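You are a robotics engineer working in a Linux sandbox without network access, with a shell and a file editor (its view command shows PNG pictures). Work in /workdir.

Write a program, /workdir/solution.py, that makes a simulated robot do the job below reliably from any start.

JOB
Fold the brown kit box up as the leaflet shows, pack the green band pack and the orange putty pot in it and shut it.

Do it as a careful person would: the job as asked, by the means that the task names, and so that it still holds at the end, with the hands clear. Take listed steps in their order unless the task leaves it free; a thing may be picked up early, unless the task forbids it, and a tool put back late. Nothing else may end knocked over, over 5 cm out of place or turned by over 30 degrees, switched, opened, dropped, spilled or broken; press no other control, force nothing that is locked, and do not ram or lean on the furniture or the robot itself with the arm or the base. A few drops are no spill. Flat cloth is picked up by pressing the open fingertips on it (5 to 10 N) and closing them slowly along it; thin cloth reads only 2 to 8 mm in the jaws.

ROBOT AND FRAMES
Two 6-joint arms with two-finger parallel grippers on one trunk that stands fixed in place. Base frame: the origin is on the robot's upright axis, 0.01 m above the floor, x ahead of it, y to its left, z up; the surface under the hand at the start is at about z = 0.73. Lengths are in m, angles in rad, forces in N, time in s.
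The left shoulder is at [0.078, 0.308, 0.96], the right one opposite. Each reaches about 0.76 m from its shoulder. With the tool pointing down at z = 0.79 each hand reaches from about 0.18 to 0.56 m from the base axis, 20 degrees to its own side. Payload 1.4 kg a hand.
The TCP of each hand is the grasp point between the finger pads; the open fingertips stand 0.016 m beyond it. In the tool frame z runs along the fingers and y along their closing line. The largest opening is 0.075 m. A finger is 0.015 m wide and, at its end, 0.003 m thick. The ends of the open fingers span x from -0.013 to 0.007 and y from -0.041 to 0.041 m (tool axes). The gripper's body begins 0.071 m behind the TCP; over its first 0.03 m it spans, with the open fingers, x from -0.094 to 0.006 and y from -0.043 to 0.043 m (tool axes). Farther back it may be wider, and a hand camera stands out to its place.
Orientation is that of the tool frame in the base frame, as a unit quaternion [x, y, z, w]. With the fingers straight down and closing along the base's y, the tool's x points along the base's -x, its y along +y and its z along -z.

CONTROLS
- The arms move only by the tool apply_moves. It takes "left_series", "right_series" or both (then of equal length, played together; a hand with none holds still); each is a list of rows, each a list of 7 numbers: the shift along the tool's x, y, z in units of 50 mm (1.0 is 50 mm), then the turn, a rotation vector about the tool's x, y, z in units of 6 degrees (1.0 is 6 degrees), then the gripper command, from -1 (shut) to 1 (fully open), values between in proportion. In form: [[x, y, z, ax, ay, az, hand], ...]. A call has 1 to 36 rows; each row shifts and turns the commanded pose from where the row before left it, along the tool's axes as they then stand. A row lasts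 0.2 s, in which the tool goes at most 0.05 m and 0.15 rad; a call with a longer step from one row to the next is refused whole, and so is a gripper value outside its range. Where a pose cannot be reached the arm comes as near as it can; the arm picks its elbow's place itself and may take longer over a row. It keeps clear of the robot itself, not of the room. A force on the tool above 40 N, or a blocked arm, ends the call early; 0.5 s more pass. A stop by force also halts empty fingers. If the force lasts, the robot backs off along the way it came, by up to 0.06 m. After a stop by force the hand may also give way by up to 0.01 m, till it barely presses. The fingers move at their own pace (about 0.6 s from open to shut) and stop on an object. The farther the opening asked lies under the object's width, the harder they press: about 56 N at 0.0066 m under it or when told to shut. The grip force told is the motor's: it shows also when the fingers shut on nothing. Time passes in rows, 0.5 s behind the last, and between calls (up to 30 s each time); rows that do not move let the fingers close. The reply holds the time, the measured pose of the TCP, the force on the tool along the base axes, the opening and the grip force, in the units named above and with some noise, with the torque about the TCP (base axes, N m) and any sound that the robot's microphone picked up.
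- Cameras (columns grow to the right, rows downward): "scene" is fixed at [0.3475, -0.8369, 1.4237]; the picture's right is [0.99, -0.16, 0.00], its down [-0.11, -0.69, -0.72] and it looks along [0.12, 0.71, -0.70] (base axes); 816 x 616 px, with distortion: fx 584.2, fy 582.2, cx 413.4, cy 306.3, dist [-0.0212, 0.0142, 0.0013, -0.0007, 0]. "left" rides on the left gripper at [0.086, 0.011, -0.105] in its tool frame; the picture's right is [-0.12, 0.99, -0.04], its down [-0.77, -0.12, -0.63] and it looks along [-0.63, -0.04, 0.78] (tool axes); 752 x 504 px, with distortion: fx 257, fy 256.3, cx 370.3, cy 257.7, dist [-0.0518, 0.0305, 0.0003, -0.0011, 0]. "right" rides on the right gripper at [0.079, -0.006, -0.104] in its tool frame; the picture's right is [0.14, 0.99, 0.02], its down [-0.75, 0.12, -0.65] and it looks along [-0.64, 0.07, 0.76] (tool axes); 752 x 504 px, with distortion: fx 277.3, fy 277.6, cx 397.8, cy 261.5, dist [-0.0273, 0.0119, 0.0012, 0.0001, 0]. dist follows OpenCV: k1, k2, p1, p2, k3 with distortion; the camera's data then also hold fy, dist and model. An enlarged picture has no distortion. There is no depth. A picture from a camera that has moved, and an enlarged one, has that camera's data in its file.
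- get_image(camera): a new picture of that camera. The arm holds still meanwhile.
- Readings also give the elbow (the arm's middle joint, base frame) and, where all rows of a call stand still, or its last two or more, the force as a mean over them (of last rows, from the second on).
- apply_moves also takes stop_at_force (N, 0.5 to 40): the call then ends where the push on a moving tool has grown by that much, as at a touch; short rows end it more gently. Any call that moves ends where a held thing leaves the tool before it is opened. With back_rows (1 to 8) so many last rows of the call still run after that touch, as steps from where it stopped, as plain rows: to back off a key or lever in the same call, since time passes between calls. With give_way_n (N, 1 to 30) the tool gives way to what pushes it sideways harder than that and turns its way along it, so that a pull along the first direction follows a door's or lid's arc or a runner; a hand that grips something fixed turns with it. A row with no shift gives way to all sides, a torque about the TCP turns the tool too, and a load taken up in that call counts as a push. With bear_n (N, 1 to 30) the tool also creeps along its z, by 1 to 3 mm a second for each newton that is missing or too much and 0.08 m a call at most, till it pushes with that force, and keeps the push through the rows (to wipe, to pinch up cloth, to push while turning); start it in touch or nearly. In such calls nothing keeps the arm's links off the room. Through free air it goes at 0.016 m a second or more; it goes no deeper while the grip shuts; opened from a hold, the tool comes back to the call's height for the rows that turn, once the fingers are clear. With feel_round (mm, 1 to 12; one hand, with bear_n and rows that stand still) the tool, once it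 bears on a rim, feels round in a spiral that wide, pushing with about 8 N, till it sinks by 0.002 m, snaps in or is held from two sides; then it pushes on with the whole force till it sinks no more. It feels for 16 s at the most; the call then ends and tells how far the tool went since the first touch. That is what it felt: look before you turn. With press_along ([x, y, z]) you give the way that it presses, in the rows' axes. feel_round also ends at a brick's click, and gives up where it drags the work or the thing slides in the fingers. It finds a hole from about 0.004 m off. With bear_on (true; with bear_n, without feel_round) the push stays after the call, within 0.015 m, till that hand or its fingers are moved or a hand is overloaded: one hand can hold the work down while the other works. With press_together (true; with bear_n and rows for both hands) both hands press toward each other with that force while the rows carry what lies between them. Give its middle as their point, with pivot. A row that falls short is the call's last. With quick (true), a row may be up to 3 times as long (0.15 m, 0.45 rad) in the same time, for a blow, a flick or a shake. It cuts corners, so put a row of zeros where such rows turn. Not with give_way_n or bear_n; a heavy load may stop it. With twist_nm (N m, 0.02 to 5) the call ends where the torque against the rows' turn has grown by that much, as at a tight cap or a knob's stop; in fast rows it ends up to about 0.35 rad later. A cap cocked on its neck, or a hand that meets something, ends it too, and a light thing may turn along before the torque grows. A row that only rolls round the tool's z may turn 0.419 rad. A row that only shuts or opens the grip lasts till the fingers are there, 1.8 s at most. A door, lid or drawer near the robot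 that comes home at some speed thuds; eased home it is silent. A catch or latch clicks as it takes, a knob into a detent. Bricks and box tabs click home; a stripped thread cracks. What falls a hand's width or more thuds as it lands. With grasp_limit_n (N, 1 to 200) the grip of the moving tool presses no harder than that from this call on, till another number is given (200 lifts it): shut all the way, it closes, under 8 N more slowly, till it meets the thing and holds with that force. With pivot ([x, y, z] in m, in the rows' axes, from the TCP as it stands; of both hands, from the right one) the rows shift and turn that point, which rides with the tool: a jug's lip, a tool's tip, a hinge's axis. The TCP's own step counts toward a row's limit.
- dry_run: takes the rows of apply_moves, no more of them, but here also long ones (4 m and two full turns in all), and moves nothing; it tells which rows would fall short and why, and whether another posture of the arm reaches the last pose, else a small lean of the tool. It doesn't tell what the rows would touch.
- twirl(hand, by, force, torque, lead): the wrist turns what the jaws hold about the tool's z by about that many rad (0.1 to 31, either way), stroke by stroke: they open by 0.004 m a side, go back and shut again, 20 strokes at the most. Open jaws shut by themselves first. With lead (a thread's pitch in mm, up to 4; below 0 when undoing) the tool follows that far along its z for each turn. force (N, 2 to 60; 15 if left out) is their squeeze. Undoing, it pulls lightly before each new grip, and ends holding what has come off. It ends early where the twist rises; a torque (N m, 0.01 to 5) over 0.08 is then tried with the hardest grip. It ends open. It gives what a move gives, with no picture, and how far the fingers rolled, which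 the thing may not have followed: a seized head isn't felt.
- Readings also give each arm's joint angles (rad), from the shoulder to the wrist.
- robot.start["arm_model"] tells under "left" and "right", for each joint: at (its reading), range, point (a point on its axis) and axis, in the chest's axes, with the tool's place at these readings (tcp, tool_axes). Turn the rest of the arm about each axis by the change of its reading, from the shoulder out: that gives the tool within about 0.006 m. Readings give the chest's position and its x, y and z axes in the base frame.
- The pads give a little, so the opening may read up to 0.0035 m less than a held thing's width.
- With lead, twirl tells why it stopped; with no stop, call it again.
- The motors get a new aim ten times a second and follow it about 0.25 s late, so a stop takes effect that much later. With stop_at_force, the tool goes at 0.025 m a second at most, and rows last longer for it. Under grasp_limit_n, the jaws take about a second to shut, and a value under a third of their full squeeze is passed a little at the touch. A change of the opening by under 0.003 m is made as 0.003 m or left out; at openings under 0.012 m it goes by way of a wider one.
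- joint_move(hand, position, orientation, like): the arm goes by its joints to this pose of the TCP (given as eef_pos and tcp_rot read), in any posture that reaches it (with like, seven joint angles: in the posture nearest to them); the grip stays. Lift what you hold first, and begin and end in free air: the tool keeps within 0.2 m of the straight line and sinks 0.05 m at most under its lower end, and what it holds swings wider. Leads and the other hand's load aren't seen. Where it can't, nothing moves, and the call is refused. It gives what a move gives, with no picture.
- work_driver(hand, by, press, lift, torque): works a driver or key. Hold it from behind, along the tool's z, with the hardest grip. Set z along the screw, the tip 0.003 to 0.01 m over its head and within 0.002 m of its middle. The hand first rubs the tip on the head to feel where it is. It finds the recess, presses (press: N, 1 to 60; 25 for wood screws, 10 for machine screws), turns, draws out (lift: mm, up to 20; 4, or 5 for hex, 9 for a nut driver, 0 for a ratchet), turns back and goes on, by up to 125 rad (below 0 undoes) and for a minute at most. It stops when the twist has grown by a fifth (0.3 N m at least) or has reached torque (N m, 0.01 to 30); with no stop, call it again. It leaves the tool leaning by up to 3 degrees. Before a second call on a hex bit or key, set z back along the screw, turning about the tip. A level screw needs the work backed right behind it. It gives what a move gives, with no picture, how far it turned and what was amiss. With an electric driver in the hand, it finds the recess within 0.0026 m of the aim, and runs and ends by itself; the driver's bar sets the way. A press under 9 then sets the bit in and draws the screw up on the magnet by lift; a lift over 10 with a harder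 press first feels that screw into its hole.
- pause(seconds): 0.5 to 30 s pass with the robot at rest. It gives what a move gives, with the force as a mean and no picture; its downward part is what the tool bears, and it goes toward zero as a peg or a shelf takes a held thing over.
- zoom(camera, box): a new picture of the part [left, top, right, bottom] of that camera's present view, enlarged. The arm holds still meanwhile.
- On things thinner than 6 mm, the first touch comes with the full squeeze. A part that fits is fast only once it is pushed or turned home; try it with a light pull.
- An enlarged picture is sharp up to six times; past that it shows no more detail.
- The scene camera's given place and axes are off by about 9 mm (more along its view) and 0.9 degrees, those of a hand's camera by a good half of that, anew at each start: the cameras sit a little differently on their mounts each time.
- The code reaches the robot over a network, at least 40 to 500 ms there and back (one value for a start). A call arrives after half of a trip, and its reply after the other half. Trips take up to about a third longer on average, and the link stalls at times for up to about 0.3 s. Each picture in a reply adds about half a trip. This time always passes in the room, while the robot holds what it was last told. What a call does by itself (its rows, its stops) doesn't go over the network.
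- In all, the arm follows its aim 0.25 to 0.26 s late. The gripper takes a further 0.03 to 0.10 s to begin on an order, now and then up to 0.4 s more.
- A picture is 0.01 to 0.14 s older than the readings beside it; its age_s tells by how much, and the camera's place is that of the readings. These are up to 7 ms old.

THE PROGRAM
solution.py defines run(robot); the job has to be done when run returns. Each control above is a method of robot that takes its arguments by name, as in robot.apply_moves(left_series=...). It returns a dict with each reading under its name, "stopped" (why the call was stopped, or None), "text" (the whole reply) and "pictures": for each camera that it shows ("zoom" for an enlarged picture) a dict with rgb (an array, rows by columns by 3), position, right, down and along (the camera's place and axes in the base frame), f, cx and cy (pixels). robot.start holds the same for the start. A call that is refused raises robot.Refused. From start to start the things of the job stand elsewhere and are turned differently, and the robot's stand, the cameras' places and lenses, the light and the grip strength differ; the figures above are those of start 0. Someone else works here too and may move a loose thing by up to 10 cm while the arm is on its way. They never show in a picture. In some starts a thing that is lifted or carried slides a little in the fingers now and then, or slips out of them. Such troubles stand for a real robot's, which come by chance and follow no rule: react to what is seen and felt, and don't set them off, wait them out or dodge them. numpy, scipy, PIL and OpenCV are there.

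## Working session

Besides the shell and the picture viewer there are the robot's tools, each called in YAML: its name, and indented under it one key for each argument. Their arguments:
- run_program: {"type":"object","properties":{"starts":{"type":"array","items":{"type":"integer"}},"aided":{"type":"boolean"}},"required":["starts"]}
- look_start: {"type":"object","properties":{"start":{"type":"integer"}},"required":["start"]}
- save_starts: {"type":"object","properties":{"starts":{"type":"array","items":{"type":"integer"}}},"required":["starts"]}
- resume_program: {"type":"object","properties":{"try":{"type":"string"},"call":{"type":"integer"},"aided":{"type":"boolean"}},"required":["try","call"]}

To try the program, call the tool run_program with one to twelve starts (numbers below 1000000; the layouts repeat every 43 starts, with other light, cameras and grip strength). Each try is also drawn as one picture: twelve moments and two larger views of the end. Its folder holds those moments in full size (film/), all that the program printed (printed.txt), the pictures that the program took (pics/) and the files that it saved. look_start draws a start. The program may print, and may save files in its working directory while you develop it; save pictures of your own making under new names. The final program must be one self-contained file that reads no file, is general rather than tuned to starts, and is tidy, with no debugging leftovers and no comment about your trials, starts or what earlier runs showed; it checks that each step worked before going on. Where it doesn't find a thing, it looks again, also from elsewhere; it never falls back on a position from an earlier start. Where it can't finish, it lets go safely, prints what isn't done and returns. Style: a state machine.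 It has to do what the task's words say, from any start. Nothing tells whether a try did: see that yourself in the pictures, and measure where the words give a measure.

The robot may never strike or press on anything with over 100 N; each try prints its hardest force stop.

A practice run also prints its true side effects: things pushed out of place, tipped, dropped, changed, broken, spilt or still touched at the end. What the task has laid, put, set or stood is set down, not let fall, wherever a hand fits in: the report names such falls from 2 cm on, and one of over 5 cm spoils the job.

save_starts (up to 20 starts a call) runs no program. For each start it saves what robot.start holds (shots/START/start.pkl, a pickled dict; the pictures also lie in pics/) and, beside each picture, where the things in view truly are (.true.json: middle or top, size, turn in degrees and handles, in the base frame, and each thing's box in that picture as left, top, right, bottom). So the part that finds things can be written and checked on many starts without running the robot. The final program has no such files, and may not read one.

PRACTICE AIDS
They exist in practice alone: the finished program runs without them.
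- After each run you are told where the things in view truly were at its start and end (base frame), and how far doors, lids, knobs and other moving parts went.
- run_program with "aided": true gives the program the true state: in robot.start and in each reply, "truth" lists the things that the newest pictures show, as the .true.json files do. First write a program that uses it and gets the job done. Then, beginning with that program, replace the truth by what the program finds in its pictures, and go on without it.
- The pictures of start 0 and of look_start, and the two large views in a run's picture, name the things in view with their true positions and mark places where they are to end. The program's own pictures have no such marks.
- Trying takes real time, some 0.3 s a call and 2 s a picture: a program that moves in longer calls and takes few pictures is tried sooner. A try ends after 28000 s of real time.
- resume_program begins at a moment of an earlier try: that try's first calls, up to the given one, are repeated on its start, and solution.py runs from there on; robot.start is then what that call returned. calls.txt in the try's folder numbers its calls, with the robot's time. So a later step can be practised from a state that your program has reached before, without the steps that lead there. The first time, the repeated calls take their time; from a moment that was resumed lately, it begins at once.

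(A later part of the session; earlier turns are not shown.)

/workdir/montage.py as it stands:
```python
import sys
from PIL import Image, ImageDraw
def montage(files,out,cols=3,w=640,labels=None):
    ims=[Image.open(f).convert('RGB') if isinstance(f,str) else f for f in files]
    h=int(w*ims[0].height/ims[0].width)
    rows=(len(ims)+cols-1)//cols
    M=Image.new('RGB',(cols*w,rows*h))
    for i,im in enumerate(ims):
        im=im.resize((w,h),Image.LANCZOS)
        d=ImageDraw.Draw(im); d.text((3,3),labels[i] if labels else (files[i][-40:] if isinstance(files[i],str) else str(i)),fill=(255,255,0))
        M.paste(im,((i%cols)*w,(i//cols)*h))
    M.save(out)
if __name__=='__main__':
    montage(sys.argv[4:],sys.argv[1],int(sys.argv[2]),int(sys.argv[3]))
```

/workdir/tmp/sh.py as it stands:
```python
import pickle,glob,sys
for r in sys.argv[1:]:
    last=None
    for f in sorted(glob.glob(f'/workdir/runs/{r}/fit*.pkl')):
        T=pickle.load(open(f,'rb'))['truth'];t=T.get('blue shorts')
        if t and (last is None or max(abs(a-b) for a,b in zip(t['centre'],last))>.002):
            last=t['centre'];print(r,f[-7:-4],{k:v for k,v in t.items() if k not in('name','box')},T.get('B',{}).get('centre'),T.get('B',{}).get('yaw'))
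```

```bash
cd /workdir && cat src/h_skills.py
```

```text
# ----------------------------------------------------------------------------
# Handling card
# ----------------------------------------------------------------------------

PITCH = (-38, 38)
SIGNS = (1, -1)
ON_FLOOR = (-65, 65), (-65, 65)
ON_LID = (-65, 65), (-230, -160)
ANYWHERE = (-76, 76), (-200, 170)
ELASTIC = 11.5
ROLLING = [(74, 40, 15), (84, 48, 20), (88, 50, 42), (88, 45, 82), (90, 55, 125)]
UNROLLED = {"front": (13, 27, 41, 54), "rim": (24,), "inner": (15, 35, 55, 73)}


def off_line(stroke, hold):
    """The cost of the turning moment that a stroke's first push has about the holding fingers."""
    return abs((hold.spot - stroke.base.spot(0, stroke.along)) @ stroke.base.axis) * 0.025 * stroke.pushes


class Hands(Rig):
    """The ways in which the robot handles the box."""

    keep = 0.64

    def __init__(self, robot):
        super().__init__(robot)
        self.rehearsed = []

    def choose(self, *search):
        if self.rehearsed:
            log('planned', *self.rehearsed[0])
            return self.rehearsed.pop(0)
        room, plans = roomiest(*search)
        if room < TIGHT:
            raise NoRoom("the hands have no room for the next step")
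        return plans

    def families(self, kind, given, choices, bounds, boxes=None):
        """The families of plans of a kind: one for each combination of the choices."""
        boxes = [self.belief.box] if boxes is None else boxes

        @functools.lru_cache
        def spaces(hand, touching):
            return [self.space(hand, touching, True, box) for box in boxes]

        def stands(plan):
            return ((space, *stand) for space in spaces(plan.hand, plan.touching) for stand in plan.stands(space.box))

        return [(functools.partial(kind, *given, *choice), bounds, stands) for choice in itertools.product(*choices)]

    def holds(self, area, force, folds, kind=Hold):
        """The ways to hold the box down within an area, given in mm, among them the present hold."""
        area, found = np.array(area) * MM, []
        for hand in HANDS:
            way = area.mean(1) - apply(inverse(self.belief.box), SHOULDER[hand])[:2]
            bearing = bearing_of(way)
            lean = -unit(way) * np.interp(np.linalg.norm(way), (0.42, 0.65), (0, 30))
            bounds = [*area, (bearing - 120, bearing + 120), *((mid - 35, mid + 35) for mid in lean)]
            found += self.families(kind, (hand, force, folds), [], bounds)
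        if self.hold and (np.abs(self.hold.spot[:2] - area.mean(1)) < np.ptp(area, axis=1) / 2 + MM).all():
            self.hold.cost, self.hold.force, self.hold.folds = 0, force, folds
            found += self.families(lambda: self.hold, (), [], [])
        return found

    def home_in(self, hand, place):
        """Brings a hand to a place that is given relative to the box, and looks till it is there."""
        for _ in range(3):
            pose, gap = place(self.belief.box)
            self.travel(hand, pose, gap)
            self.look(hand)
            if np.linalg.norm(apply(place(self.belief.box)[0], TIP) - apply(pose, TIP)) < 6 * MM:
                return
        raise Trouble("the hand does not find its place over the box")

    def take_places(self, strokes, area, force, folds=()):
        """Chooses a stroke, holds the box down for it and brings the other hand over its start."""
        stroke, hold = self.choose(strokes, self.holds(area, force, folds), off_line)
        if hold is not self.hold:
            self.lift_off()
            self.hold_down(hold)
        self.home_in(stroke.hand, stroke.hover)
        return stroke

    def hold_down(self, hold):
        hand = hold.hand
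        self.park(OTHER[hand])
        self.home_in(hand, hold.hover)
        self.land(hand, self.belief.box @ hold.local)
        self.felt_height(hand, hold.tip, hold.height)
        self.hold, hold.pose = hold, self.belief.box @ hold.local
        self.move(hand, [self.brace(0 * Z)], 0.01)
        self.where(hand)
        self.belief.loosen_box(3 * MM, 1)

    def brace(self, push):
        """The holding hand's command against a push that is given in the box's frame."""
        hold = self.hold
        force = -0.7 * self.belief.box[:3, :3] @ (push * [1, 1, 0]) - hold.force * Z
        return pressing(hold.hand, hold.pose, force, hold.tip)

    def lift_off(self):
        if self.hold:
            hold, self.hold = self.hold, None
            pose = self.pose(hold.hand)
            self.move(hold.hand, [pose, hold.gap, hold.gap, shifted(pose, (hold.rise + 0.01) * Z)], 0.015)
            self.belief.loosen_box(4 * MM, 1.5)

    def lower(self, stroke):
        """Brings the fingers down beside the card."""
        hand, box = stroke.hand, self.belief.box
        trim = self.settle(hand, stroke.hover(box)[0])
        self.move(hand, [shifted(stroke.hover(box, up)[0], trim) for up in (0.03, 0)], 0.015, stop_at_force=GUARD)
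        log('lowered', round(self.lag(hand)[2] * 1000))
        if self.lag(hand)[2] > 10 * MM:
            raise Trouble("the fingers came down on the card")

    def work(self, stroke, stages, step=0.012):
        """Runs a stroke through these angles and forces, with the holding hand bracing against it."""
        box, rows = self.belief.box, []
        for angle, force in stages:
            rows.append({stroke.hand: stroke.command(box, angle, force),
                         self.hold.hand: self.brace(stroke.station(angle)[3] * force)})
        self.move_together(rows, step)

    def drive(self, stroke, angle, goal, force):
        """Takes a stroke on to the goal, pushing harder as long as the finger falls behind."""
        hand, most = stroke.hand, 2.5 * force + 1
        for _ in range(int((goal - angle) / 6) + 6):
            aim = min(angle + 16, goal)
            self.work(stroke, [((angle + aim) / 2, force), (aim, force)])
            angle, miss = stroke.progress(self.belief.box, self.pose(hand), self.gap(hand), aim)
            log('drive', round(aim), round(angle), round(force, 1), round(miss * 1000))
            ang(self,hand)
            if angle > goal - 3 or miss > 0.4 * stroke.radius:
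                break
            force = np.clip(force + 150 * stroke.radius * np.radians(aim - angle), 0, most)
        return angle, force

    def ease_off(self, stroke, angle, force, rest):
        """Lets the crease set, follows the card back to where it rests, and lifts the hand."""
        self.call("pause", seconds=4)
        self.where(stroke.hand)
        ang(self,stroke.hand)
        self.work(stroke, [(angle + (rest - angle) * share, min(force, 3) * (1 - share))
                           for share in np.linspace(0.1, 1, 7)], 0.02)
        self.move(stroke.hand, [stroke.clear(self.belief.box, rest, 10 * MM, up) for up in (0, stroke.lift)], 0.02)
        self.belief.loosen_box(4 * MM, 2)

    def rests(self, peaks):
        """Where creases come to rest after being folded to these angles."""
        return {name: max(angle - ELASTIC, 0) * self.keep for name, angle in peaks.items()}

    def pushes(self, kind, stages, hinges, keys, depth=0.0):
        panel = PANELS[hinges[-1]]
        edge = [(p - panel.hinge) @ panel.axis for p in panel.outline
                if (p - panel.hinge) @ panel.outward > panel.length - MM]
        along = (-0.015, 0.015) if hinges == FRONT else (min(edge) + 18 * MM, max(edge) - 18 * MM)
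        return self.families(kind, (stages, hinges, keys, depth), [HANDS, SIGNS], [PITCH, along, (0.055 if hinges == LID else AJAR, OPEN)])

    def prise(self, hinges, keys, spots, force, peak=42):
        stages = [(angle, force) for angle in np.linspace(0, peak, 7)]
        stroke = self.take_places(self.pushes(Prise, stages[::6], hinges, keys), spots, 18 if hinges == LID else 24)
        hand, belief = stroke.hand, self.belief
        self.land(hand, stroke.hover(belief.box, 0)[0])
        tip = stroke.tip(stroke.gap)
        self.felt_height(hand, tip, -HALF_CARD)
        rows, inward = [], -stroke.base.outward
        for back, push in ((7 * MM, 0), (-PLAY, 3), (-PLAY, force + 1)):
            pose = stroke.clear(belief.box, 0, back)[0]
            rows.append({hand: pressing(hand, pose, belief.box[:3, :3] @ (push * inward - 3.5 * Z), tip),
                         OTHER[hand]: self.brace(push * inward)})
        self.move_together(rows, 0.01)
        self.where(hand)
        self.expected = stroke.angles(peak * 0.36)
        self.work(stroke, stages[1:], 0.025)
        self.ease_off(stroke, *stages[-1], peak * 0.36)
        self.look(hand)

    def push(self, hinges, keys, spots, peak, force=7.5):
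        belief = self.belief
        start = sum(belief.angles[name] for name in hinges)
        panel = PANELS[hinges[-1]]
        depth = apply(panel_frame(hinges[-1], belief.angles), panel.spot(panel.length))[2] - 2 * MM
        stages = [(start, force), (max(start, 90), 4), (peak, 4)]
        stroke = self.take_places(self.pushes(Push, stages, hinges, keys, depth), spots, 24)
        self.lower(stroke)
        self.expected = self.rests(stroke.angles(peak))
        if start < 60:
            self.work(stroke, [(angle, np.interp(angle, (25, 60), (force, force * 0.6)))
                               for angle in np.linspace(start, 60, 8)])
        self.where(stroke.hand)
        ang(self,stroke.hand)
        angle, force = self.drive(stroke, max(start, 60), peak, force * 0.45)
        self.ease_off(stroke, angle, force, sum(self.rests(stroke.angles(angle)).values()))
        self.look(stroke.hand)
        return angle

    def tuck(self, ear, spots, peak):
        belief, side = self.belief, PANELS[ear].parent
        start = belief.angles[ear]
        stages = [(start, 1), (max(start, 45), 2), (95, 1.5), (peak, 1.5)]
        strokes = self.families(Tuck, (stages, ear, belief.angles[side]), [HANDS],
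                                [(-30, 25), (-9, -2), (-20, 30), (AJAR, OPEN)])
        stroke = self.take_places(strokes, spots, 18)
        self.lower(stroke)
        self.expected = self.rests({ear: peak})
        if start < 50:
            self.work(stroke, [(angle, 1.5) for angle in np.linspace(start, 50, 8)], 0.012)
        self.where(stroke.hand)
        ang(self,stroke.hand)
        angle, force = self.drive(stroke, max(start, 50), peak, 1.2)
        self.ease_off(stroke, angle, force, self.rests({ear: angle})[ear])
        belief.expect(side, belief.angles[side], 4)
        self.look(stroke.hand)
        return angle

    def roll(self, spots):
        """Rolls the inner wall over the ears, and keeps it there till its tabs have clicked."""
        belief = self.belief
        clasp, chock = self.choose(
            self.families(Clasp, ("left",), [SIGNS], [(-20, 20), (-0.025, 0.025)]),
            self.families(Chock, ("right", 15), [], [(-0.065, 0.065), (-180, 180), (-35, 35), (-45, -10)]))
        now = np.array([belief.angles[name] for name in FRONT])
        taut = np.minimum(now / self.keep + ELASTIC, ROLLING[-1])
        keys = [now, taut] + [np.maximum(taut, key) for key in ROLLING if (key > taut).any()]
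        given = [(sum(now), 1), (150, 3), (185, 3), (270, 0)], keys, clasp.hand, clasp.flip, clasp.pitch, clasp.along
        stroke = self.take_places(self.families(Roll, given, [], [(-16, -8)]), spots, 18)
        self.lower(stroke)
        before, self.heard = belief.angles, ""
        try:
            self.roll_over(stroke, sum(now), np.clip(sum(taut), 150, 185))
            self.pinch(clasp)
            self.clinch(clasp, chock)
        except Trouble:
            for name in ROLLED:
                belief.expect(name, before[name], 4)
            self.expected = UNROLLED
            raise
        self.locked = tuple(ROLLED)
        for name in ROLLED:
            belief.expect(name, 89.5, 0.5)
        self.look(clasp.hand)

    def roll_over(self, stroke, start, taut):
        """Takes the inner wall down between the sides; where it jams on the ears, it eases off and tries harder."""
        hand, box = stroke.hand, self.belief.box
        self.work(stroke, [(angle, np.interp(angle, (start, taut), (1, 3))) for angle in np.linspace(start, taut, 9)])
        self.where(hand)
        fine(self,hand,*ROLLED)
        for most in (14, 18, 22, 25):
            angle, force = taut, 3.5
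            while angle < 240 and force < most:
                aim = angle + 12
                self.work(stroke, [(aim, force)], 0.008)
                angle, miss = stroke.progress(box, shifted(self.pose(hand), 0.35 * MM * force * Z), self.gap(hand), aim)
                log('drive', round(aim), round(angle), round(force, 1), round(miss * 1000))
                if miss > 16 * MM:
                    raise Trouble("the finger has slipped off the inner wall")
                force = max(force + 0.3 * (aim - angle - 3), 1)
            fine(self,hand,*ROLLED)
            if angle >= 240:
                return
            self.work(stroke, [(angle, 3), (170, 1), (155, 0), (155, 0)], 0.008)
            self.where(hand)
            taut = 150
        raise Trouble("the inner wall jams")

    def unroll(self, spots):
        """Opens a half-rolled wall, which would drag the ears along if it were raised as it is."""
        now = [self.belief.angles[name] for name in FRONT]
        stroke = self.take_places(self.families(Unroll, (now,), [HANDS, SIGNS], [PITCH, (-0.015, 0.015)]), spots, 20)
        self.lower(stroke)
        self.expected = UNROLLED
        self.work(stroke, stroke.stages)
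        self.call("pause", seconds=4)
        fine(self,stroke.hand,*ROLLED)
        self.move(stroke.hand, [stroke.clear(self.belief.box, 4, -0.02, up) for up in (0.025, 0.08)], 0.015)
        self.belief.loosen_box(4 * MM, 2)
        self.look(stroke.hand)

    def pinch(self, clasp):
        hand = clasp.hand
        for name, value in ROLLED.items():
            self.belief.expect(name, value, 2)
        self.move_together([{hand: (clasp.pose(self.belief.box), 0.012), OTHER[hand]: self.brace(0 * Z)}],
                           0.008, grasp_limit_n=16)
        self.move(hand, [SHUT, SHUT])
        self.where(hand)
        fine(self,hand,*ROLLED)
        if not 4 * MM < self.gap(hand) < 18 * MM or np.linalg.norm(self.lag(hand)) > 15 * MM:
            raise Trouble("the jaws do not hold the rolled wall")

    def bear_down(self, hand, pose, forces):
        self.move(hand, [pressing(hand, shifted(pose, -0.2 * MM * force * Z), -force * Z) for force in forces], 0.008)

    def clinch(self, clasp, chock):
        """One hand keeps the foot of the inner wall in while the other presses the tabs into their slots."""
        belief, hand, other = self.belief, clasp.hand, chock.hand
        self.lift_off()
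        with contextlib.suppress(Unseen):
            self.home_in(other, chock.hover)
        self.land(other, belief.box @ chock.local)
        onward = belief.box[:3, 1]
        seat = shifted(belief.box @ chock.local, (chock.slack + PLAY) * onward)
        seating = [pressing(other, seat, 3 * onward - down * Z, chock.tip) for down in (2, 2, chock.force)]
        self.move(other, seating, 0.006)
        self.where(other)
        self.move(hand, [0.03, 0.03, clasp.pose(belief.box, 0.055)], 0.02, grasp_limit_n=200)
        belief.loosen_box(4 * MM, 2)
        press, _ = self.choose(self.families(Press, (hand, 27), [], [(-0.05, 0.05), (-180, 180), (-30, 30), (-10, 35)]),
                            self.families(lambda: chock, (), [], []))
        with contextlib.suppress(Unseen):
            self.home_in(hand, press.hover)
        fine(self,hand,*FRONT)
        pose = belief.box @ press.local
        pose = shifted(pose, self.settle(hand, shifted(pose, 9 * MM * Z)))
        for _ in range(4):
            self.bear_down(hand, pose, (3, 12, 20, press.force))
            self.where(hand, other)
            fine(self,hand,*FRONT)
            eased = self.pose(other)
            self.move(other, [eased, shifted(eased, 6 * MM * Z - 8 * MM * onward)], 0.005)
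            if "click" in self.heard:
                break
            self.bear_down(hand, pose, (8,))
            self.move(other, seating, 0.006)
        self.move(hand, [pose, press.hover(belief.box)], 0.012)
        self.move(other, [shifted(chock.hover(belief.box)[0], -5 * MM * onward)], 0.012)
        belief.loosen_box(5 * MM, 2)
        if "click" not in self.heard:
            raise Trouble("the tabs have not clicked")

    def pokes(self, keys, hand, gap=SHUT):
        return self.families(Poke, (keys, gap, hand), [SIGNS], [PITCH, (-0.03, 0.03), (-0.7, 0.7)])

    def follow(self, poke, first, last, step=0.015):
        self.move(poke.hand, [poke.command(self.belief.box, *stage) for stage in poke.leg(first, last)], step)

    def raise_back(self):
        """Swings the lid up from under its edge, slides down behind it and pushes the back wall upright."""
        belief = self.belief
        now = *_, flap = [belief.angles[name] for name in COVER]
        _, y, z = apply(panel_frame("lid", belief.angles), PANELS["flap"].hinge) / MM
        lean = np.interp(sum(now), (65, 95), (-46, -32))
        keys = [("floor", y - 32, -max(z - 18, 12), now, lean + 7, 0), ("lid", 140, 17, now, lean, 1.5),
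                ("lid", 134, 10, (4, 30, flap), lean - 2, 1), ("lid", 131, 0, (14, 34, flap), -50, 0.6),
                ("lid", 131, 0, (19, 37, flap), -62, 0.4), ("lid", 30, 0, (22, 46, flap), -62, 0.5),
                ("lid", 8, 0, (55, 32, flap), -58, 1), ("back", 44, 0, (72, 28, flap), -50, 1.5),
                ("back", 44, -4, (91, 28, flap), -35, 3), ("back", 50, 0, (55, 25, flap), -55, 0),
                ("floor", -200, -65, (45, 22, flap), -45, 0)]
        poke, clamp = self.choose(self.pokes(keys, "right"), self.families(
            Clamp, ({"back": 91, "lid": 29}, "left"), [SIGNS], [PITCH, (-0.05, 0.05), (0, 30)]))
        self.lift_off()
        self.park("right")
        self.home_in("left", clamp.hover)
        clamp.pose = shifted(belief.box @ clamp.local, self.settle("left", clamp.hover(belief.box)[0]))
        self.move("left", [clamp.pose, SHUT, SHUT], 0.012, grasp_limit_n=8)
        self.hold = clamp
        self.home_in("right", poke.hover)
        self.lower(poke)
        self.expected = {"back": 42, "lid": 22}
        self.follow(poke, 0, 5)
        fine(self,'right',*COVER)
        self.follow(poke, 5, 8)
        self.call("pause", seconds=4)
        fine(self,'right',*COVER)
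        self.follow(poke, 8, 10)
        self.lift_off()
        belief.loosen_box(8 * MM, 3)
        self.look("left", "right")

    def shut_lid(self):
        """One hand brings the lid over and then backs the box; the other bends the flap in and presses the lid home."""
        belief = self.belief
        now = *_, flap = [belief.angles[name] for name in COVER]
        over, bent, entered = (90, 65, flap), (90, 65, 115), (90, 77, 106)
        lean = min(sum(now[:2]) - 118, -36)
        back_keys = [("lid", 70, 25, now, lean, 0), ("lid", 70, 0, now, lean, 0.3),
                     ("lid", 70, 0, (86, max(now[1], 44), flap), -36, 0.6),
                     ("lid", 70, 0, over, -33, 0.8), ("lid", 70, 0, entered, -28, 2.5),
                     ("lid", 70, 0, (90, 91, 90), -20, 6), ("lid", 70, 60, (90, 90, 90), -20, 0)]
        front_keys = [("flap", 28, 15, over, 25, 0), ("flap", 28, 0, over, 25, 0.5), ("flap", 28, 0, bent, 30, 2),
                      ("flap", 23, 0, entered, 30, 2), ("flap", 15, 25, entered, 25, 0)]
        back, = self.choose(self.pokes(back_keys, "right", OPEN))
        front, = self.choose(self.pokes(front_keys, "left"))
        self.park("left")
        self.home_in("right", back.hover)
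        self.follow(back, 0, 3)
        trim = 0 * Z
        for _ in range(3):
            for name, angle in zip(COVER, over):
                belief.expect(name, angle, 4)
            belief.loosen_box(6 * MM, 2)
            self.home_in("left", front.hover)
            short = sum(over[:2]) - belief.angles["back"] - belief.angles["lid"]
            if abs(short) < 2:
                break
            trim = trim - np.radians(short) * 0.06 * Z
            self.move("right", [shifted(back.command(belief.box, 3, 0.8)[0], trim)], 0.01)

        def backing(number, push):
            pose, _ = back.command(belief.box, *back.leg(number, number)[0])
            return pressing("right", shifted(pose, trim), 0.7 * push * belief.box[:3, 1])

        for k in (0,1,2):
            self.move_together([{"left": front.command(belief.box, number, force), "right": backing(max(number + 1, 3), force)}
                                for number, force in front.leg(k, k+1)], 0.008)
            log((apply(inverse(belief.box)@self.pose('left'),TIP)-front.station(k+1)[0])*1000,(apply(inverse(belief.box)@self.pose('right'),back.tip(OPEN))-back.station(max(3,k+2))[0])*1000)
            fine(self,'left',*COVER)
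        self.move_together([{"left": front.command(belief.box, 4, 0), "right": backing(4, 0)}], 0.008)
        fine(self,'left',*COVER)
        self.follow(back, 4, 5, 0.008)
        fine(self,'left',*COVER)
        self.follow(back, 5, 6, 0.01)
        belief.loosen_box(8 * MM, 3)
        for name, angle in zip(COVER, (60, 45, flap)):
            belief.expect(name, angle, 5)
        self.expected = dict(zip(COVER, (85, 85, 86)))
        self.look("left", "right")

    def sweep(self, covered):
        """Takes a cloth off these points of the card, while the other hand holds the blank."""
        belief = self.belief
        x, y, _ = apply(inverse(belief.box), covered).T
        start = np.clip(x[y >= np.median(y)].mean(), -0.06, 0.06), y.max() + 8 * MM
        sweeps = self.families(Sweep, (start, np.ptp(y) + 6 * MM), [], [(60, 120), (-5, 5), (15, 40)])
        sweep, hold = self.choose(sweeps, self.holds(ON_FLOOR, 15, ()))
        hand = sweep.hand
        self.hold_down(hold)
        self.home_in(hand, sweep.hover)
        start, way = shifted(self.land(hand, belief.box @ sweep.local), 2 * MM * Z), -belief.box[:3, 1]
        edge = shifted(start, sweep.length * way)
        self.move(hand, [start, edge, SHUT, SHUT], 0.006, grasp_limit_n=30)
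        self.where(hand)
        fine(self,hand,'flap')
        end, behind = shifted(edge, (sweep.length + 6 * MM) * way + 4 * MM * Z), 0
        for _ in range(4):
            self.move(hand, [pressing(hand, end, min(120 * behind, 8) * way)], 0.005)
            self.where(hand)
            behind += (apply(end, TIP) - apply(self.pose(hand), TIP)) @ way
        fine(self,hand,'flap')
        self.move(hand, [end, sweep.gap, sweep.gap, sweep.gap, shifted(start, 5 * MM * Z), sweep.hover(belief.box)], 0.012)
        self.lift_off()

    def shift(self, walls, stand):
        """Slides the box to another stand by one of its upright walls."""
        belief, goal = self.belief, self.belief.box_at(stand)
        self.lift_off()
        grip, = self.choose(self.families(Grip, (), [walls, HANDS, SIGNS], [(-48, 48), (-0.055, 0.055)], [belief.box, goal]))
        hand = grip.hand
        self.park(OTHER[hand])
        self.home_in(hand, grip.hover)
        box = belief.box
        self.move(hand, [grip.pose(box, 6 * MM, 0.04), grip.pose(box, 6 * MM), (grip.pose(box), SHUT), SHUT],
                  0.015, grasp_limit_n=30)
        self.where(hand)
        self.move(hand, [grip.pose(blend(box, goal, share), 0, 2 * MM) for share in np.linspace(0, 1, 6)]
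                  + [grip.pose(goal), (grip.pose(goal, 6 * MM), AJAR), AJAR, grip.pose(goal, 6 * MM, 0.06)], 0.012)
        belief.expect_box(*stand, 6 * MM, 3)
        self.look(hand, "scene")

    def viewpoint(self, hand, target, turn, sway, height):
        peer, = self.choose(self.families(Peer, (hand, target, turn, sway, height), [], [(-0.05, 0.15), (5, 38), (0, 0.08)]))
        return peer.pose

    def calibrate(self, hand):
        self.park(OTHER[hand])
        views = []
        for spot, turn, sway, height in (((0, 0, 0), 70, 15, 0.16), ((0.04, 0, 0), 0, 0, 0.19),
                                         ((0.06, 0.04, 0), -70, -15, 0.1)):
            self.travel(hand, self.viewpoint(hand, apply(self.belief.box, spot), turn, sway, height), OPEN)
            views.append(self.picture(hand))
        find_fingertips(self.belief, hand, views)
        for view in views:
            self.take_in([view], {})
        return views
```

```bash
cd /workdir && rm -f tmp/m.png; p=runs/080_start1/pics; q=runs/080_start7/pics; python3 montage.py tmp/m.png 2 752 $p/046_right.png $p/054_right.png $p/060_right.png $p/109_right.png $p/152_right.png $(ls $q/*right.png | tail -1); python3 tmp/sh.py 080_start1 080_start7 080_start0 077_start1 077_start7 | cut -c1-420
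```

```text
080_start1 025 {'centre': [0.344, -0.61, 0.778], 'corners': [[0.384, -0.49, 0.746], [0.21, -0.634, 0.75], [0.288, -0.746, 0.751], [0.462, -0.678, 0.755]], 'top_z': 0.866, 'own_corners': [[0.293, -0.6, 0.747], [0.295, -0.719, 0.747], [0.403, -0.737, 0.75], [0.434, -0.588, 0.749]], 'lies_open': 0.19, 'neck': [0.359, -0.69, 0.747]} [0.369, -0.184, 0.747] 178.0
080_start1 075 {'centre': [0.344, -0.639, 0.778], 'corners': [[0.367, -0.518, 0.746], [0.202, -0.644, 0.75], [0.298, -0.776, 0.756], [0.461, -0.711, 0.755]], 'top_z': 0.866, 'own_corners': [[0.292, -0.622, 0.747], [0.293, -0.747, 0.747], [0.4, -0.768, 0.75], [0.437, -0.621, 0.748]], 'lies_open': 0.18, 'neck': [0.358, -0.719, 0.747]} [0.373, -0.216, 0.747] 176.0
080_start7 024 {'centre': [0.245, -0.577, 0.765], 'corners': [[0.293, -0.461, 0.733], [0.111, -0.592, 0.736], [0.181, -0.709, 0.737], [0.358, -0.653, 0.741]], 'top_z': 0.852, 'own_corners': [[0.196, -0.563, 0.733], [0.189, -0.683, 0.733], [0.295, -0.707, 0.737], [0.337, -0.562, 0.735]], 'lies_open': 0.19, 'neck': [0.255, -0.657, 0.733]} [0.295, -0.149, 0.733] 176.0
080_start7 073 {'centre': [0.246, -0.601, 0.764], 'corners': [[0.285, -0.484, 0.733], [0.104, -0.593, 0.736], [0.186, -0.733, 0.742], [0.355, -0.685, 0.741]], 'top_z': 0.851, 'own_corners': [[0.195, -0.58, 0.733], [0.184, -0.704, 0.733], [0.288, -0.734, 0.737], [0.34, -0.593, 0.735]], 'lies_open': 0.19, 'neck': [0.251, -0.682, 0.733]} [0.296, -0.177, 0.733] 178.0
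080_start0 024 {'centre': [0.376, -0.625, 0.763], 'corners': [[0.41, -0.504, 0.731], [0.244, -0.656, 0.735], [0.328, -0.764, 0.736], [0.498, -0.687, 0.739]], 'top_z': 0.85, 'own_corners': [[0.325, -0.617, 0.731], [0.333, -0.737, 0.731], [0.442, -0.748, 0.735], [0.466, -0.599, 0.733]], 'lies_open': 0.19, 'neck': [0.396, -0.704, 0.731]} [0.387, -0.178, 0.732] -168.0
077_start1 025 {'centre': [0.344, -0.61, 0.778], 'corners': [[0.384, -0.49, 0.746], [0.21, -0.634, 0.75], [0.288, -0.746, 0.751], [0.462, -0.678, 0.755]], 'top_z': 0.866, 'own_corners': [[0.293, -0.6, 0.747], [0.295, -0.719, 0.747], [0.403, -0.737, 0.75], [0.434, -0.588, 0.749]], 'lies_open': 0.19, 'neck': [0.359, -0.69, 0.747]} [0.369, -0.184, 0.747] 178.0
077_start1 078 {'centre': [0.346, -0.633, 0.773], 'corners': [[0.382, -0.493, 0.746], [0.205, -0.636, 0.747], [0.292, -0.777, 0.751], [0.464, -0.709, 0.755]], 'top_z': 0.833, 'own_corners': [[0.294, -0.602, 0.747], [0.298, -0.75, 0.747], [0.405, -0.767, 0.75], [0.438, -0.612, 0.749]], 'lies_open': 0.2, 'neck': [0.36, -0.719, 0.747]} [0.369, -0.184, 0.747] 178.0
077_start1 304 {'centre': [0.38, -0.585, 0.772], 'corners': [[0.446, -0.441, 0.746], [0.25, -0.554, 0.747], [0.285, -0.733, 0.754], [0.46, -0.706, 0.754]], 'top_z': 0.833, 'own_corners': [[0.344, -0.535, 0.747], [0.295, -0.709, 0.747], [0.386, -0.736, 0.75], [0.47, -0.606, 0.749]], 'lies_open': 0.21, 'neck': [0.36, -0.672, 0.747]} [0.411, -0.116, 0.747] -173.0
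077_start7 024 {'centre': [0.245, -0.577, 0.765], 'corners': [[0.293, -0.461, 0.733], [0.111, -0.592, 0.736], [0.181, -0.709, 0.737], [0.358, -0.653, 0.741]], 'top_z': 0.852, 'own_corners': [[0.196, -0.563, 0.733], [0.189, -0.683, 0.733], [0.295, -0.707, 0.737], [0.337, -0.562, 0.735]], 'lies_open': 0.19, 'neck': [0.255, -0.657, 0.733]} [0.295, -0.149, 0.733] 176.0
077_start7 124 {'centre': [0.247, -0.609, 0.761], 'corners': [[0.289, -0.477, 0.733], [0.105, -0.608, 0.733], [0.185, -0.746, 0.737], [0.361, -0.688, 0.741]], 'top_z': 0.827, 'own_corners': [[0.195, -0.58, 0.733], [0.192, -0.72, 0.733], [0.299, -0.743, 0.736], [0.339, -0.592, 0.735]], 'lies_open': 0.19, 'neck': [0.258, -0.693, 0.733]} [0.295, -0.151, 0.733] 176.0
077_start7 290 {'centre': [0.277, -0.579, 0.76], 'corners': [[0.368, -0.463, 0.734], [0.145, -0.526, 0.733], [0.179, -0.726, 0.739], [0.351, -0.704, 0.744]], 'top_z': 0.827, 'own_corners': [[0.239, -0.529, 0.733], [0.19, -0.701, 0.733], [0.282, -0.728, 0.737], [0.365, -0.601, 0.735]], 'lies_open': 0.21, 'neck': [0.256, -0.664, 0.733]} [0.365, -0.118, 0.733] -166.0
```

View /workdir/tmp/m.png

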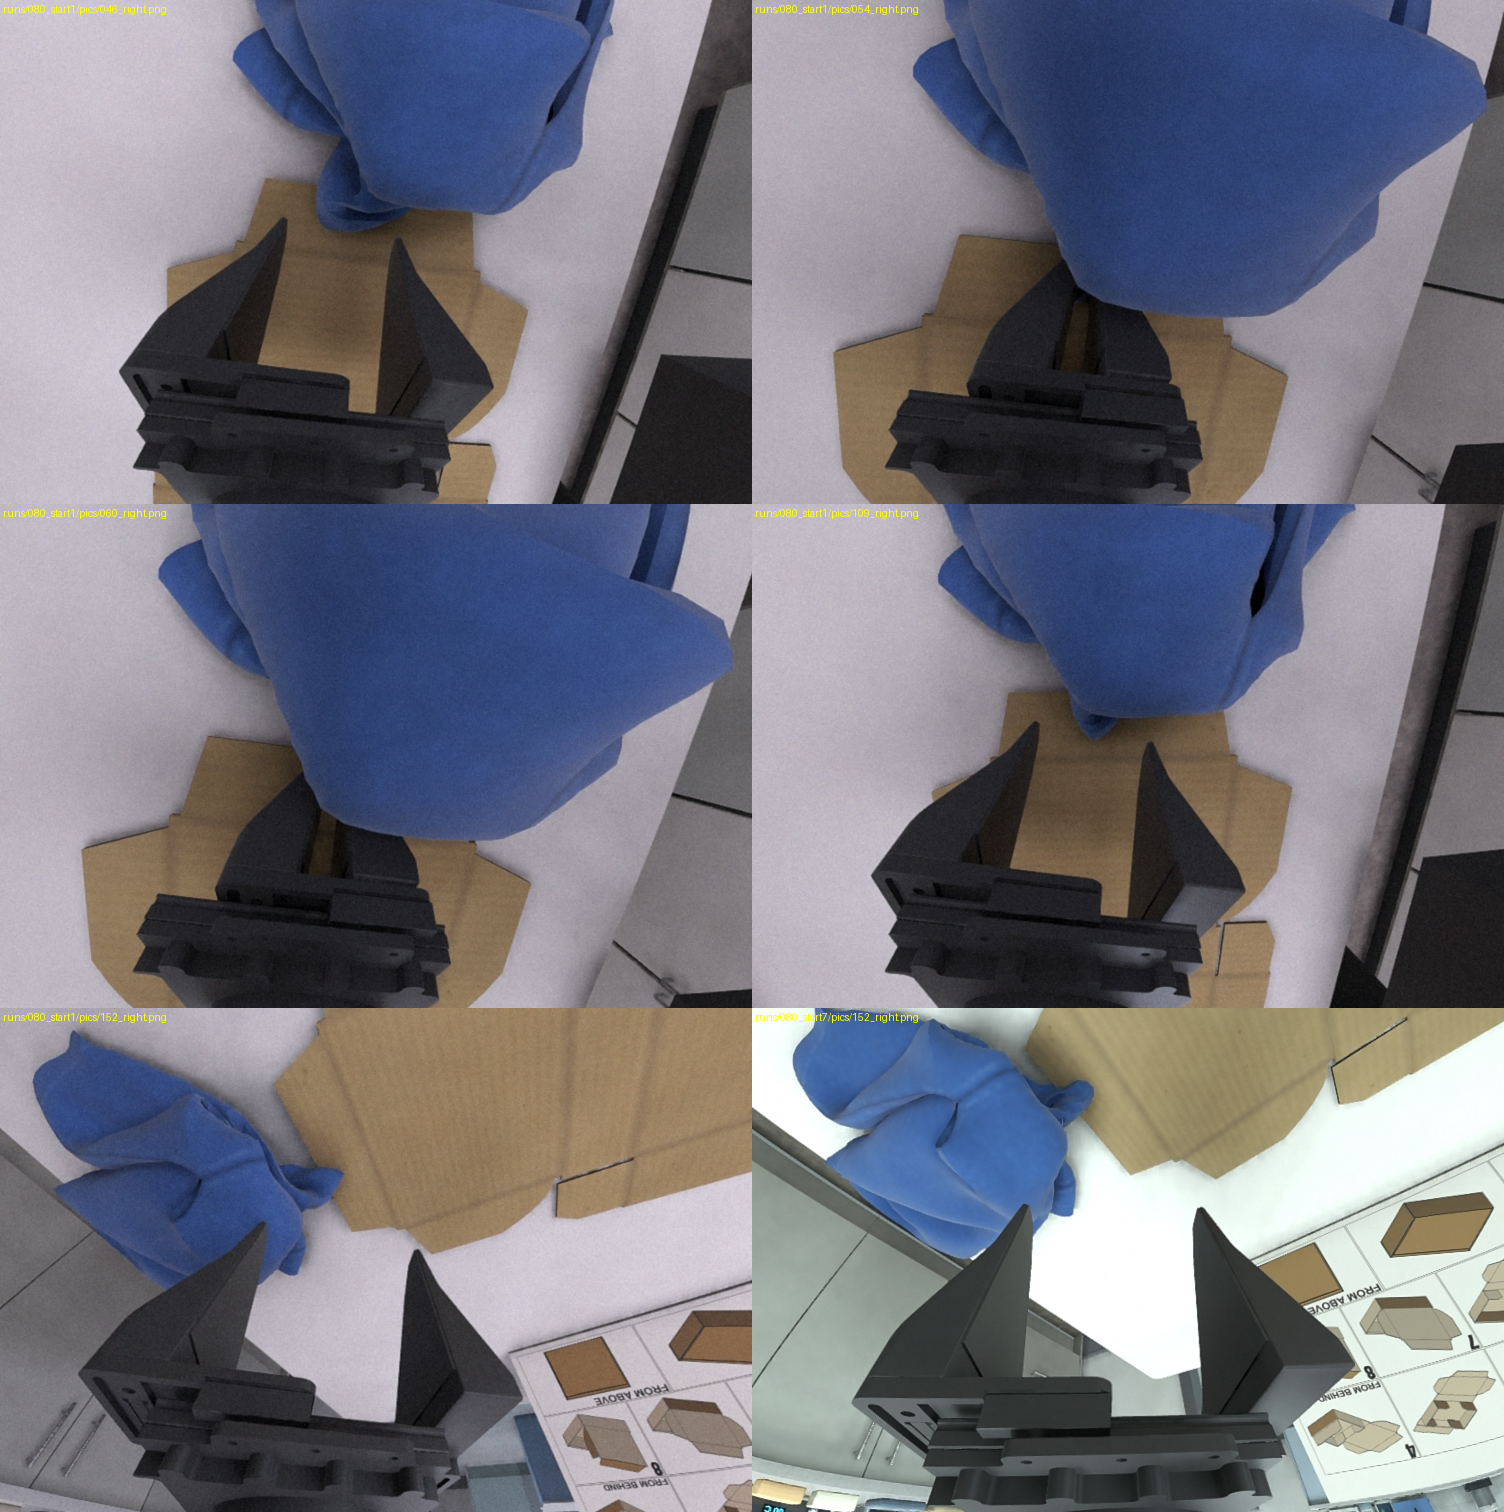

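```bash
cd /workdir && cat src/e_room.py | sed -n '1,79p;112,220p'; cat src/f_rig.py
```

```text
# ----------------------------------------------------------------------------
# Room to move
# ----------------------------------------------------------------------------

DIRECTIONS = np.array([heading(137.5 * i) * np.sqrt(1 - z * z) + z * Z
                       for i, z in enumerate(np.linspace(0.005, 0.995, 90))] + [X, Y, Z])
AMPLE, ENOUGH, TIGHT, HOPELESS = 20 * MM, 3 * MM, -4.5 * MM, -60 * MM
PADDING = np.repeat([7 * MM, 14 * MM], [len(hand_parts(0.0)), len(LINK_PARTS)])
MOST_STRAIN = 0.12
FINGER_PARTS = 6
ASIDE = [heading(bearing) * distance for distance in (0.04, 0.08, 0.13) for bearing in range(0, 360, 45)]
CHANCE = np.random.default_rng(0)


class Trouble(Exception):
    """A step did not work."""


class NoRoom(Trouble):
    """A step cannot be made where things now stand."""


class Unseen(Trouble):
    """The pictures do not show what they should."""


def extents(parts, directions):
    along = parts.transpose(1, 0, 2).astype(np.float32) @ directions
    return along.min(0), along.max(0)


def distances(these, those):
    """The gaps between two sets of convex pieces that are given by their extents."""
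    return np.maximum(these[0][:, None] - those[1], those[0] - these[1][:, None]).max(2)


class Space:
    """What one arm has to keep clear of: the box, and convex pieces with the distances to be kept."""

    def __init__(self, hand, offsets, box, angles, pieces, touching):
        self.hand, self.offsets, self.box, self.angles, self.touching = hand, offsets, box, angles, touching
        faces = [unit(np.cross(piece[1] - piece[0], Z)) for piece, _ in pieces if np.ptp(piece[:, :2]) > 1]
        self.directions = np.vstack([DIRECTIONS, box[:3, :2].T, *faces]).T.astype(np.float32)
        self.pieces = np.concatenate([extents(piece[None], self.directions) for piece, _ in pieces], 1)
        self.needs = np.array([np.broadcast_to(need, 2) for _, need in pieces]).T
        self.load = np.zeros((0, 8, 3))
        self.folded = functools.lru_cache(50)(self.fold)

    def fold(self, changes):
        """The extents of all pieces with the box so folded, and the distances that each arm part keeps."""
        frames = panel_frames({**self.angles, **dict(changes)})
        slabs = np.array([apply(self.box @ frames[name], panel.slab) for name, panel in PANELS.items()])
        fingers = [-1 if name in self.touching or pose[2, 2] > 0.99 > 100 * pose[2, 3] else 5 * MM
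                   for name, pose in frames.items()]
        needs = np.c_[[fingers, [4 * MM] * len(PANELS)], self.needs]
        others = len(hand_parts(0.0)) + len(LINK_PARTS) + len(self.load) - FINGER_PARTS
        return (np.concatenate([extents(slabs, self.directions), self.pieces], 1),
                np.repeat(needs, (FINGER_PARTS, others), 0))

    def reach(self, pose):
        """The joints for a pose, and their margins to the limits, counted like distances."""
        joints, stretch = solve_joints(self.hand, pose)
        both = np.array([joints, joints + self.offsets])
        margins = np.minimum(both - JOINT_LOW, JOINT_HIGH - both).min(0)
        return joints, np.append(margins * 0.1, stretch) - 5 * MM

    def rooms(self, pose, gap, angles=()):
        """The spare distances of the arm at this pose: to its limits, to the table and to each piece."""
        joints, margins = self.reach(pose)
        parts = np.concatenate([arm_parts(self.hand, pose, round(gap, 3), joints), apply(pose, self.load)])
        pieces, needs = self.folded(tuple(dict(angles).items()))
        self.last = distances(extents(parts, self.directions), pieces) - needs
        return np.r_[margins, parts[4:, :, 2].min() - self.box[2, 3] - 6 * MM, self.last.min(0)]

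    def room(self, pose, gap):
        return self.rooms(pose, gap).min()

                       for end in ends]

        for detour in detours():
            corners = [ends[0], *detour, ends[1]]
            if all(shortfall(pose) <= 0 for pose in self.sweep(corners)):
                return list(self.sweep(corners))[:-1] + [goal]
        raise Trouble("the %s arm finds no free way" % self.hand)


PARKED = {"left": np.array([0.7, -0.05, 0.2, 1.2, 0.0, 0.0]),
          "right": np.array([-0.7, -0.05, 0.2, 1.2, 0.0, 0.0])}


class Option:
    """One way to use a hand: a plan that is made from numbers between bounds, and the room that it has.

    The plan's stands are the space, pose, opening and folds at which it needs room, and any command
    that goes beyond the pose.
    """

    def __init__(self, family, shares):
        make, bounds, stands = self.family = family
        self.shares = np.clip(shares, 0, 1)
        self.plan = make(*(low + share * (high - low) for (low, high), share in zip(bounds, self.shares)))
        self.poses, rooms = [], [self.plan.spare]
        for space, pose, gap, angles, *commands in stands(self.plan):
            rooms.append(space.rooms(pose, gap, angles))
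            for command in commands:
                strain = np.linalg.norm((command - pose)[:3, 3])
                rooms.append(np.append(space.reach(command)[1] + 4 * MM, (MOST_STRAIN - strain) / 3))
            self.poses += [(p, round(gap, 3)) for p in (pose, *commands)]
        self.rooms = np.concatenate(rooms)

    def extents(self):
        parts = np.concatenate([arm_parts(self.plan.hand, *pose) for pose in self.poses])
        low, high = extents(parts, DIRECTIONS.T.astype(np.float32))
        padding = np.tile(PADDING.astype(np.float32), len(self.poses))[:, None]
        return low - padding, high + padding


class Team:
    """An option for one hand, or one for each hand."""

    def __init__(self, options, pair_cost=None):
        self.options, self.pair_cost = options, pair_cost
        self.plans = [option.plan for option in options]
        self.shares = np.concatenate([option.shares for option in options])
        rooms, costs = [option.rooms for option in options], [plan.cost for plan in self.plans]
        if len(options) == 2:
            apart = distances(*(option.extents for option in options)).min(1)
            rooms.append(apart.reshape(len(options[0].poses), -1).min(1))
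            costs.append(pair_cost(*self.plans) if pair_cost else 0)
        rooms = np.concatenate(rooms)
        self.room = rooms.min()
        self.misfit = np.r_[0.08 * np.maximum(1 - rooms / AMPLE, 0) ** 2, np.sqrt(np.add(costs, MM))]
        self.cost = self.misfit @ self.misfit

    def changed(self, change):
        changes = np.split(change, [len(self.options[0].shares)])
        return Team([Option(option.family, option.shares + part) if part.any() else option
                     for option, part in zip(self.options, changes)], self.pair_cost)

    def improved(self, steps):
        """The team after some damped Gauss-Newton steps."""
        if not steps or not len(self.shares):
            return self
        nudges = np.where(self.shares < 0.5, 0.01, -0.01)
        slopes = np.array([self.changed(nudge).misfit - self.misfit for nudge in np.diag(nudges)]).T / nudges
        slopes[:, (self.shares % 1 == 0) & (self.misfit @ slopes * nudges > 0)] = 0
        for damping in (1, 8, 60, 400):
            normal = slopes.T @ slopes + damping * self.cost * np.eye(len(nudges))
            better = self.changed(-np.linalg.solve(normal, self.misfit @ slopes))
            if better.cost < 0.99 * self.cost:
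                return better.improved(steps - 1)
        return self


def cheapest(teams, count):
    return sorted(teams, key=lambda team: team.cost)[:count]


def best_teams(firsts, seconds=(), pair_cost=None):
    """Searches families of options, for one hand or for two, for the most room at the least cost."""
    def draw(families, count, kept, steps):
        for family in families:
            drawn = CHANCE.normal(0.5, 0.3, (count if family[1] else 1, len(family[1])))
            for team in cheapest([Team([Option(family, shares)]) for shares in drawn], kept):
                if team.room > HOPELESS:
                    yield team.improved(steps)

    teams = [team for team in draw(firsts, 14, 2, 2) if team.room > HOPELESS / 3]
    if teams and seconds:
        teams = [Team(first.options + second.options, pair_cost) for second in draw(seconds, 120, 12, 1)
                 for first in teams if first.plans[0].hand != second.plans[0].hand]
    for kept, steps in ((10, 1), (4, 3), (2, 10)):
        teams = [team.improved(steps) for team in cheapest(teams, kept)]
    return teams


def roomiest(*search):
    """The room of the best team, and its plans."""
    teams = []
    for earlier in range(3):
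        teams = cheapest(teams + best_teams(*search), 1)
        if teams and teams[0].room > ENOUGH - earlier * 2.5 * MM:
            break
    log_team(teams)
    return (teams[0].room, teams[0].plans) if teams else (HOPELESS, None)


# ----------------------------------------------------------------------------
# Moving and looking
# ----------------------------------------------------------------------------

OPEN, SHUT = 0.075, 0.0
GUARD = 22
OTHER = {"left": "right", "right": "left"}


class Rig:
    """Drives the robot in true base-frame poses, and keeps the belief up to date."""

    def __init__(self, robot):
        self.robot = robot
        self.reply = robot.start
        self.belief = Belief(robot.start)
        self.scene = View("scene", robot.start["pictures"]["scene"])
        self.command = {hand: self.read(hand) for hand in HANDS}
        self.opening = {hand: self.gap(hand) for hand in HANDS}
        self.adrift = set()
        self.heard = ""
        self.locked = ()
        self.obstacles = {}
        self.hold = None
        self.expected = {}

    def call(self, control, **arguments):
        reply = getattr(self.robot, control)(**arguments)
        if "left_eef_pos" in reply:
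            self.reply = reply
            self.heard += reply["text"].lower()
        return reply

    def read(self, hand):
        return frame(Rotation.from_quat(self.reply[hand + "_tcp_rot"]).as_matrix(),
                     self.reply[hand + "_eef_pos"])

    def gap(self, hand):
        return self.reply[hand + "_finger_gap"]

    def pose(self, hand):
        return self.belief.true_pose(hand, self.read(hand))

    def aim(self, hand):
        return self.belief.true_pose(hand, self.command[hand])

    def lag(self, hand):
        """How far the fingertips are from where they are told to be."""
        return apply(self.read(hand), TIP) - apply(self.command[hand], TIP)

    def rows(self, goals, step):
        """Cuts goals into rows: the goal's number, and for each hand its read pose and opening."""
        now, rows = {hand: (self.command[hand], self.opening[hand]) for hand in goals[0]}, []
        for number, goal in enumerate(goals):
            ends, count = dict(now), 1
            for hand, end in goal.items():
                pose, opening = now[hand]
                if np.isscalar(end):
                    now[hand] = ends[hand] = pose, end
                    continue
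                end, wanted = end if isinstance(end, tuple) else (end, opening)
                ends[hand] = within_reach(hand, self.belief.read_pose(hand, end)), wanted
                way = inverse(pose) @ ends[hand][0]
                turn = np.linalg.norm(rotvec(way[:3, :3])) / min(0.145, 12 * step)
                count = max(count, int(max(np.linalg.norm(way[:3, 3]) / step, turn,
                                           abs(wanted - opening) / step)) + 1)
            for share in np.arange(1, count + 1) / count:
                rows.append((number, {hand: (blend(pose, ends[hand][0], share), opening + (ends[hand][1] - opening) * share)
                                      for hand, (pose, opening) in now.items()}))
            now = ends
        return rows

    def move_together(self, goals, step=0.045, **options):
        """Takes the hands through goals; each gives a hand a pose, an opening, or both."""
        rows = self.rows(goals, step)
        for first in range(0, len(rows), 36):
            series = {hand + "_series": [] for hand in goals[0]}
            for _, row in rows[first:first + 36]:
                for hand, (pose, opening) in row.items():
                    way = inverse(self.command[hand]) @ pose
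                    series[hand + "_series"].append([float(v) for v in (
                        *(way[:3, 3] / 0.05), *(np.degrees(rotvec(way[:3, :3])) / 6),
                        np.clip(2 * opening / OPEN - 1, -1, 1))])
                    self.command[hand], self.opening[hand] = pose, opening
            reply = self.call("apply_moves", **series, **options)
            if reply["stopped"] or "out of reach" in reply["text"]:
                for hand in HANDS if reply["stopped"] else goals[0]:
                    self.command[hand] = self.read(hand)
                    self.adrift.add(hand)
                released = re.search(r"row (\d+).*left the tool", reply["text"])
                if not released:
                    raise Trouble("a move was cut short")
                number, row = rows[:first + int(released[1])][-1]
                self.opening.update({hand: opening for hand, (_, opening) in row.items()})
                self.move_together(goals[number:], step, **options)
                return

    def move(self, hand, path, step=0.045, **options):
        self.move_together([{hand: goal} for goal in path], step, **options)

    @property
    def table(self):
        return self.belief.box[2, 3] - HALF_CARD

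    def space(self, hand, touching=(), alone=False, box=None):
        """The space for an arm: beside the other one as it stands, or alone."""
        other = OTHER[hand]
        pieces = [(block(*PLATFORM), 10 * MM),
                  *((piece, (-1, 0) if name[0] in touching else 0) for name, piece in self.obstacles.items())]
        if not alone:
            pieces += zip(arm_parts(other, self.pose(other), self.gap(other)), 2 * PADDING)
        offsets = solve_joints(hand, self.read(hand))[0] - solve_joints(hand, self.pose(hand))[0]
        return Space(hand, offsets, self.belief.box if box is None else box, self.belief.angles, pieces, touching)

    def travel(self, hand, goal, gap):
        route = self.space(hand).route(self.aim(hand), goal, gap)
        self.opening[hand] = gap
        self.move(hand, route, grasp_limit_n=200)
        self.anchor(hand)

    def anchor(self, hand):
        """A stop leaves the commanded pose only roughly known; a move by the joints, in free air, sets it anew."""
        if hand in self.adrift:
            pose = self.command[hand]
            with contextlib.suppress(self.robot.Refused):
                if not self.call("joint_move", hand=hand, position=pose[:3, 3].tolist(),
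                                 orientation=Rotation.from_matrix(pose[:3, :3]).as_quat().tolist(),
                                 like=list(self.reply[hand + "_joint angles"]))["stopped"]:
                    self.adrift.remove(hand)

    def park(self, hand):
        goal = forward(hand, PARKED[hand])
        if np.abs(self.aim(hand) - goal).max() > 0.02:
            self.travel(hand, goal, self.opening[hand])

    def settle(self, hand, pose, step=0.015):
        """Goes to a pose in free air and makes up for the arm's lag; gives the amount made up."""
        self.move(hand, [pose], step, stop_at_force=GUARD)
        trim = -0.7 * np.clip(self.lag(hand), -4 * MM, 4 * MM)
        self.move(hand, [shifted(pose, trim)], step)
        return trim

    def bearing(self, hand):
        return self.reply[hand + "_ft_force"][2]

    def land(self, hand, pose):
        """Lowers the fingertips at this pose till they touch; gives the command that just takes them there."""
        trim = self.settle(hand, shifted(pose, 6 * MM * Z)) * [1, 1, 0]
        free = np.clip(self.lag(hand)[2], 2 * MM, 5 * MM)
        for depth in np.arange(1, 19, 1.7) * MM:
            self.move(hand, [shifted(pose, trim - depth * Z)], 0.004)
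            lag = self.lag(hand)[2]
            if self.bearing(hand) > (6 if lag > 3 * MM else 8) or lag > free + 6 * MM:
                self.where(hand)
                return shifted(pose, trim + (apply(self.pose(hand), TIP) - apply(pose, TIP)) * Z)
        raise Trouble("the fingertips met nothing")

    def felt_height(self, hand, tip, height):
        """Takes in that this point of the tool touches at this height in the box's frame."""
        point = apply(self.pose(hand), tip)
        slopes = np.r_[Z, np.cross(point, Z)] @ self.belief.tool_slopes(hand, self.read(hand))
        slopes[self.belief.part["box"]] -= np.r_[Z, np.cross(point - self.belief.box[:3, 3], Z)]
        miss = height - apply(inverse(self.belief.box), point)[2] - 0.07 * MM * self.bearing(hand)
        log('felt', round(miss * 1000, 1))
        if abs(miss) > 7 * MM:
            raise Trouble("the fingertips came down on something else")
        self.belief.measure(slopes, miss, 0.4 * MM)

    def picture(self, name):
        """A hand camera's picture, or the scene camera's enlarged round the box; arms masked."""
        if name == "scene":
            frames = panel_frames(self.belief.angles)
            corners = np.vstack([apply(frames[n], panel.outline) for n, panel in PANELS.items()])
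            camera = self.belief.camera(self.scene)[0]
            pixels = self.scene.pixels(apply(inverse(camera) @ self.belief.box, corners))
            low = np.clip(pixels.min(0) - 35, 0, self.scene.size - 60)
            high = np.clip(pixels.max(0) + 35, 60, self.scene.size)
            reply = self.call("zoom", camera=name, box=[int(v) for v in (*low, *high)])
            view = View(name, reply["pictures"]["zoom"])
        else:
            view = View(name, self.call("get_image", camera=name)["pictures"][name])
        self.mask_robot(view)
        return view

    def mask_robot(self, view):
        parts = [block(*PLATFORM)]
        for hand in HANDS:
            links, own = self.belief.links(hand, self.read(hand)), hand_parts(self.gap(hand))
            parts += [apply(self.pose(hand), p) for p in (own[:-2] if hand == view.name else own)]
            parts += [apply(links[index], p) for index, p in LINK_PARTS]
        to_camera = inverse(self.belief.camera(view)[0])
        view.hide([apply(to_camera, part) for part in parts])

    def overview(self):
        view = View("scene", self.call("get_image", camera="scene")["pictures"]["scene"])
        self.mask_robot(view)
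        return view

    def look(self, *names):
        """Brings the belief up to date, with the folds that the last stroke is expected to have left."""
        self.take_in([self.picture(name) for name in names], self.expected)

    def take_in(self, views, folds, upset=False):
        """Fits the box to these views; where it is not as believed, searches the table and the creases' angles."""
        best = search_folds(self.belief, views, folds)
        if best.share < 0.6:
            moved = copy.deepcopy(self.belief)
            locate_box(moved, [*views, self.overview()], np.arange(-48, 49, 3))
            best = max(best, search_folds(moved, views, folds), key=lambda fit: fit.score)
        if best.share < 0.6 or upset:
            best = search_knocks(best, views, [name for name in HINGES if name not in self.locked])
        _, share, found = best
        report(self.belief, views, folds, share, found)
        if share < 0.45:
            raise Unseen("the box does not look as expected")
        self.belief.mean, self.belief.cov, self.expected = found.mean, found.cov, {}
```

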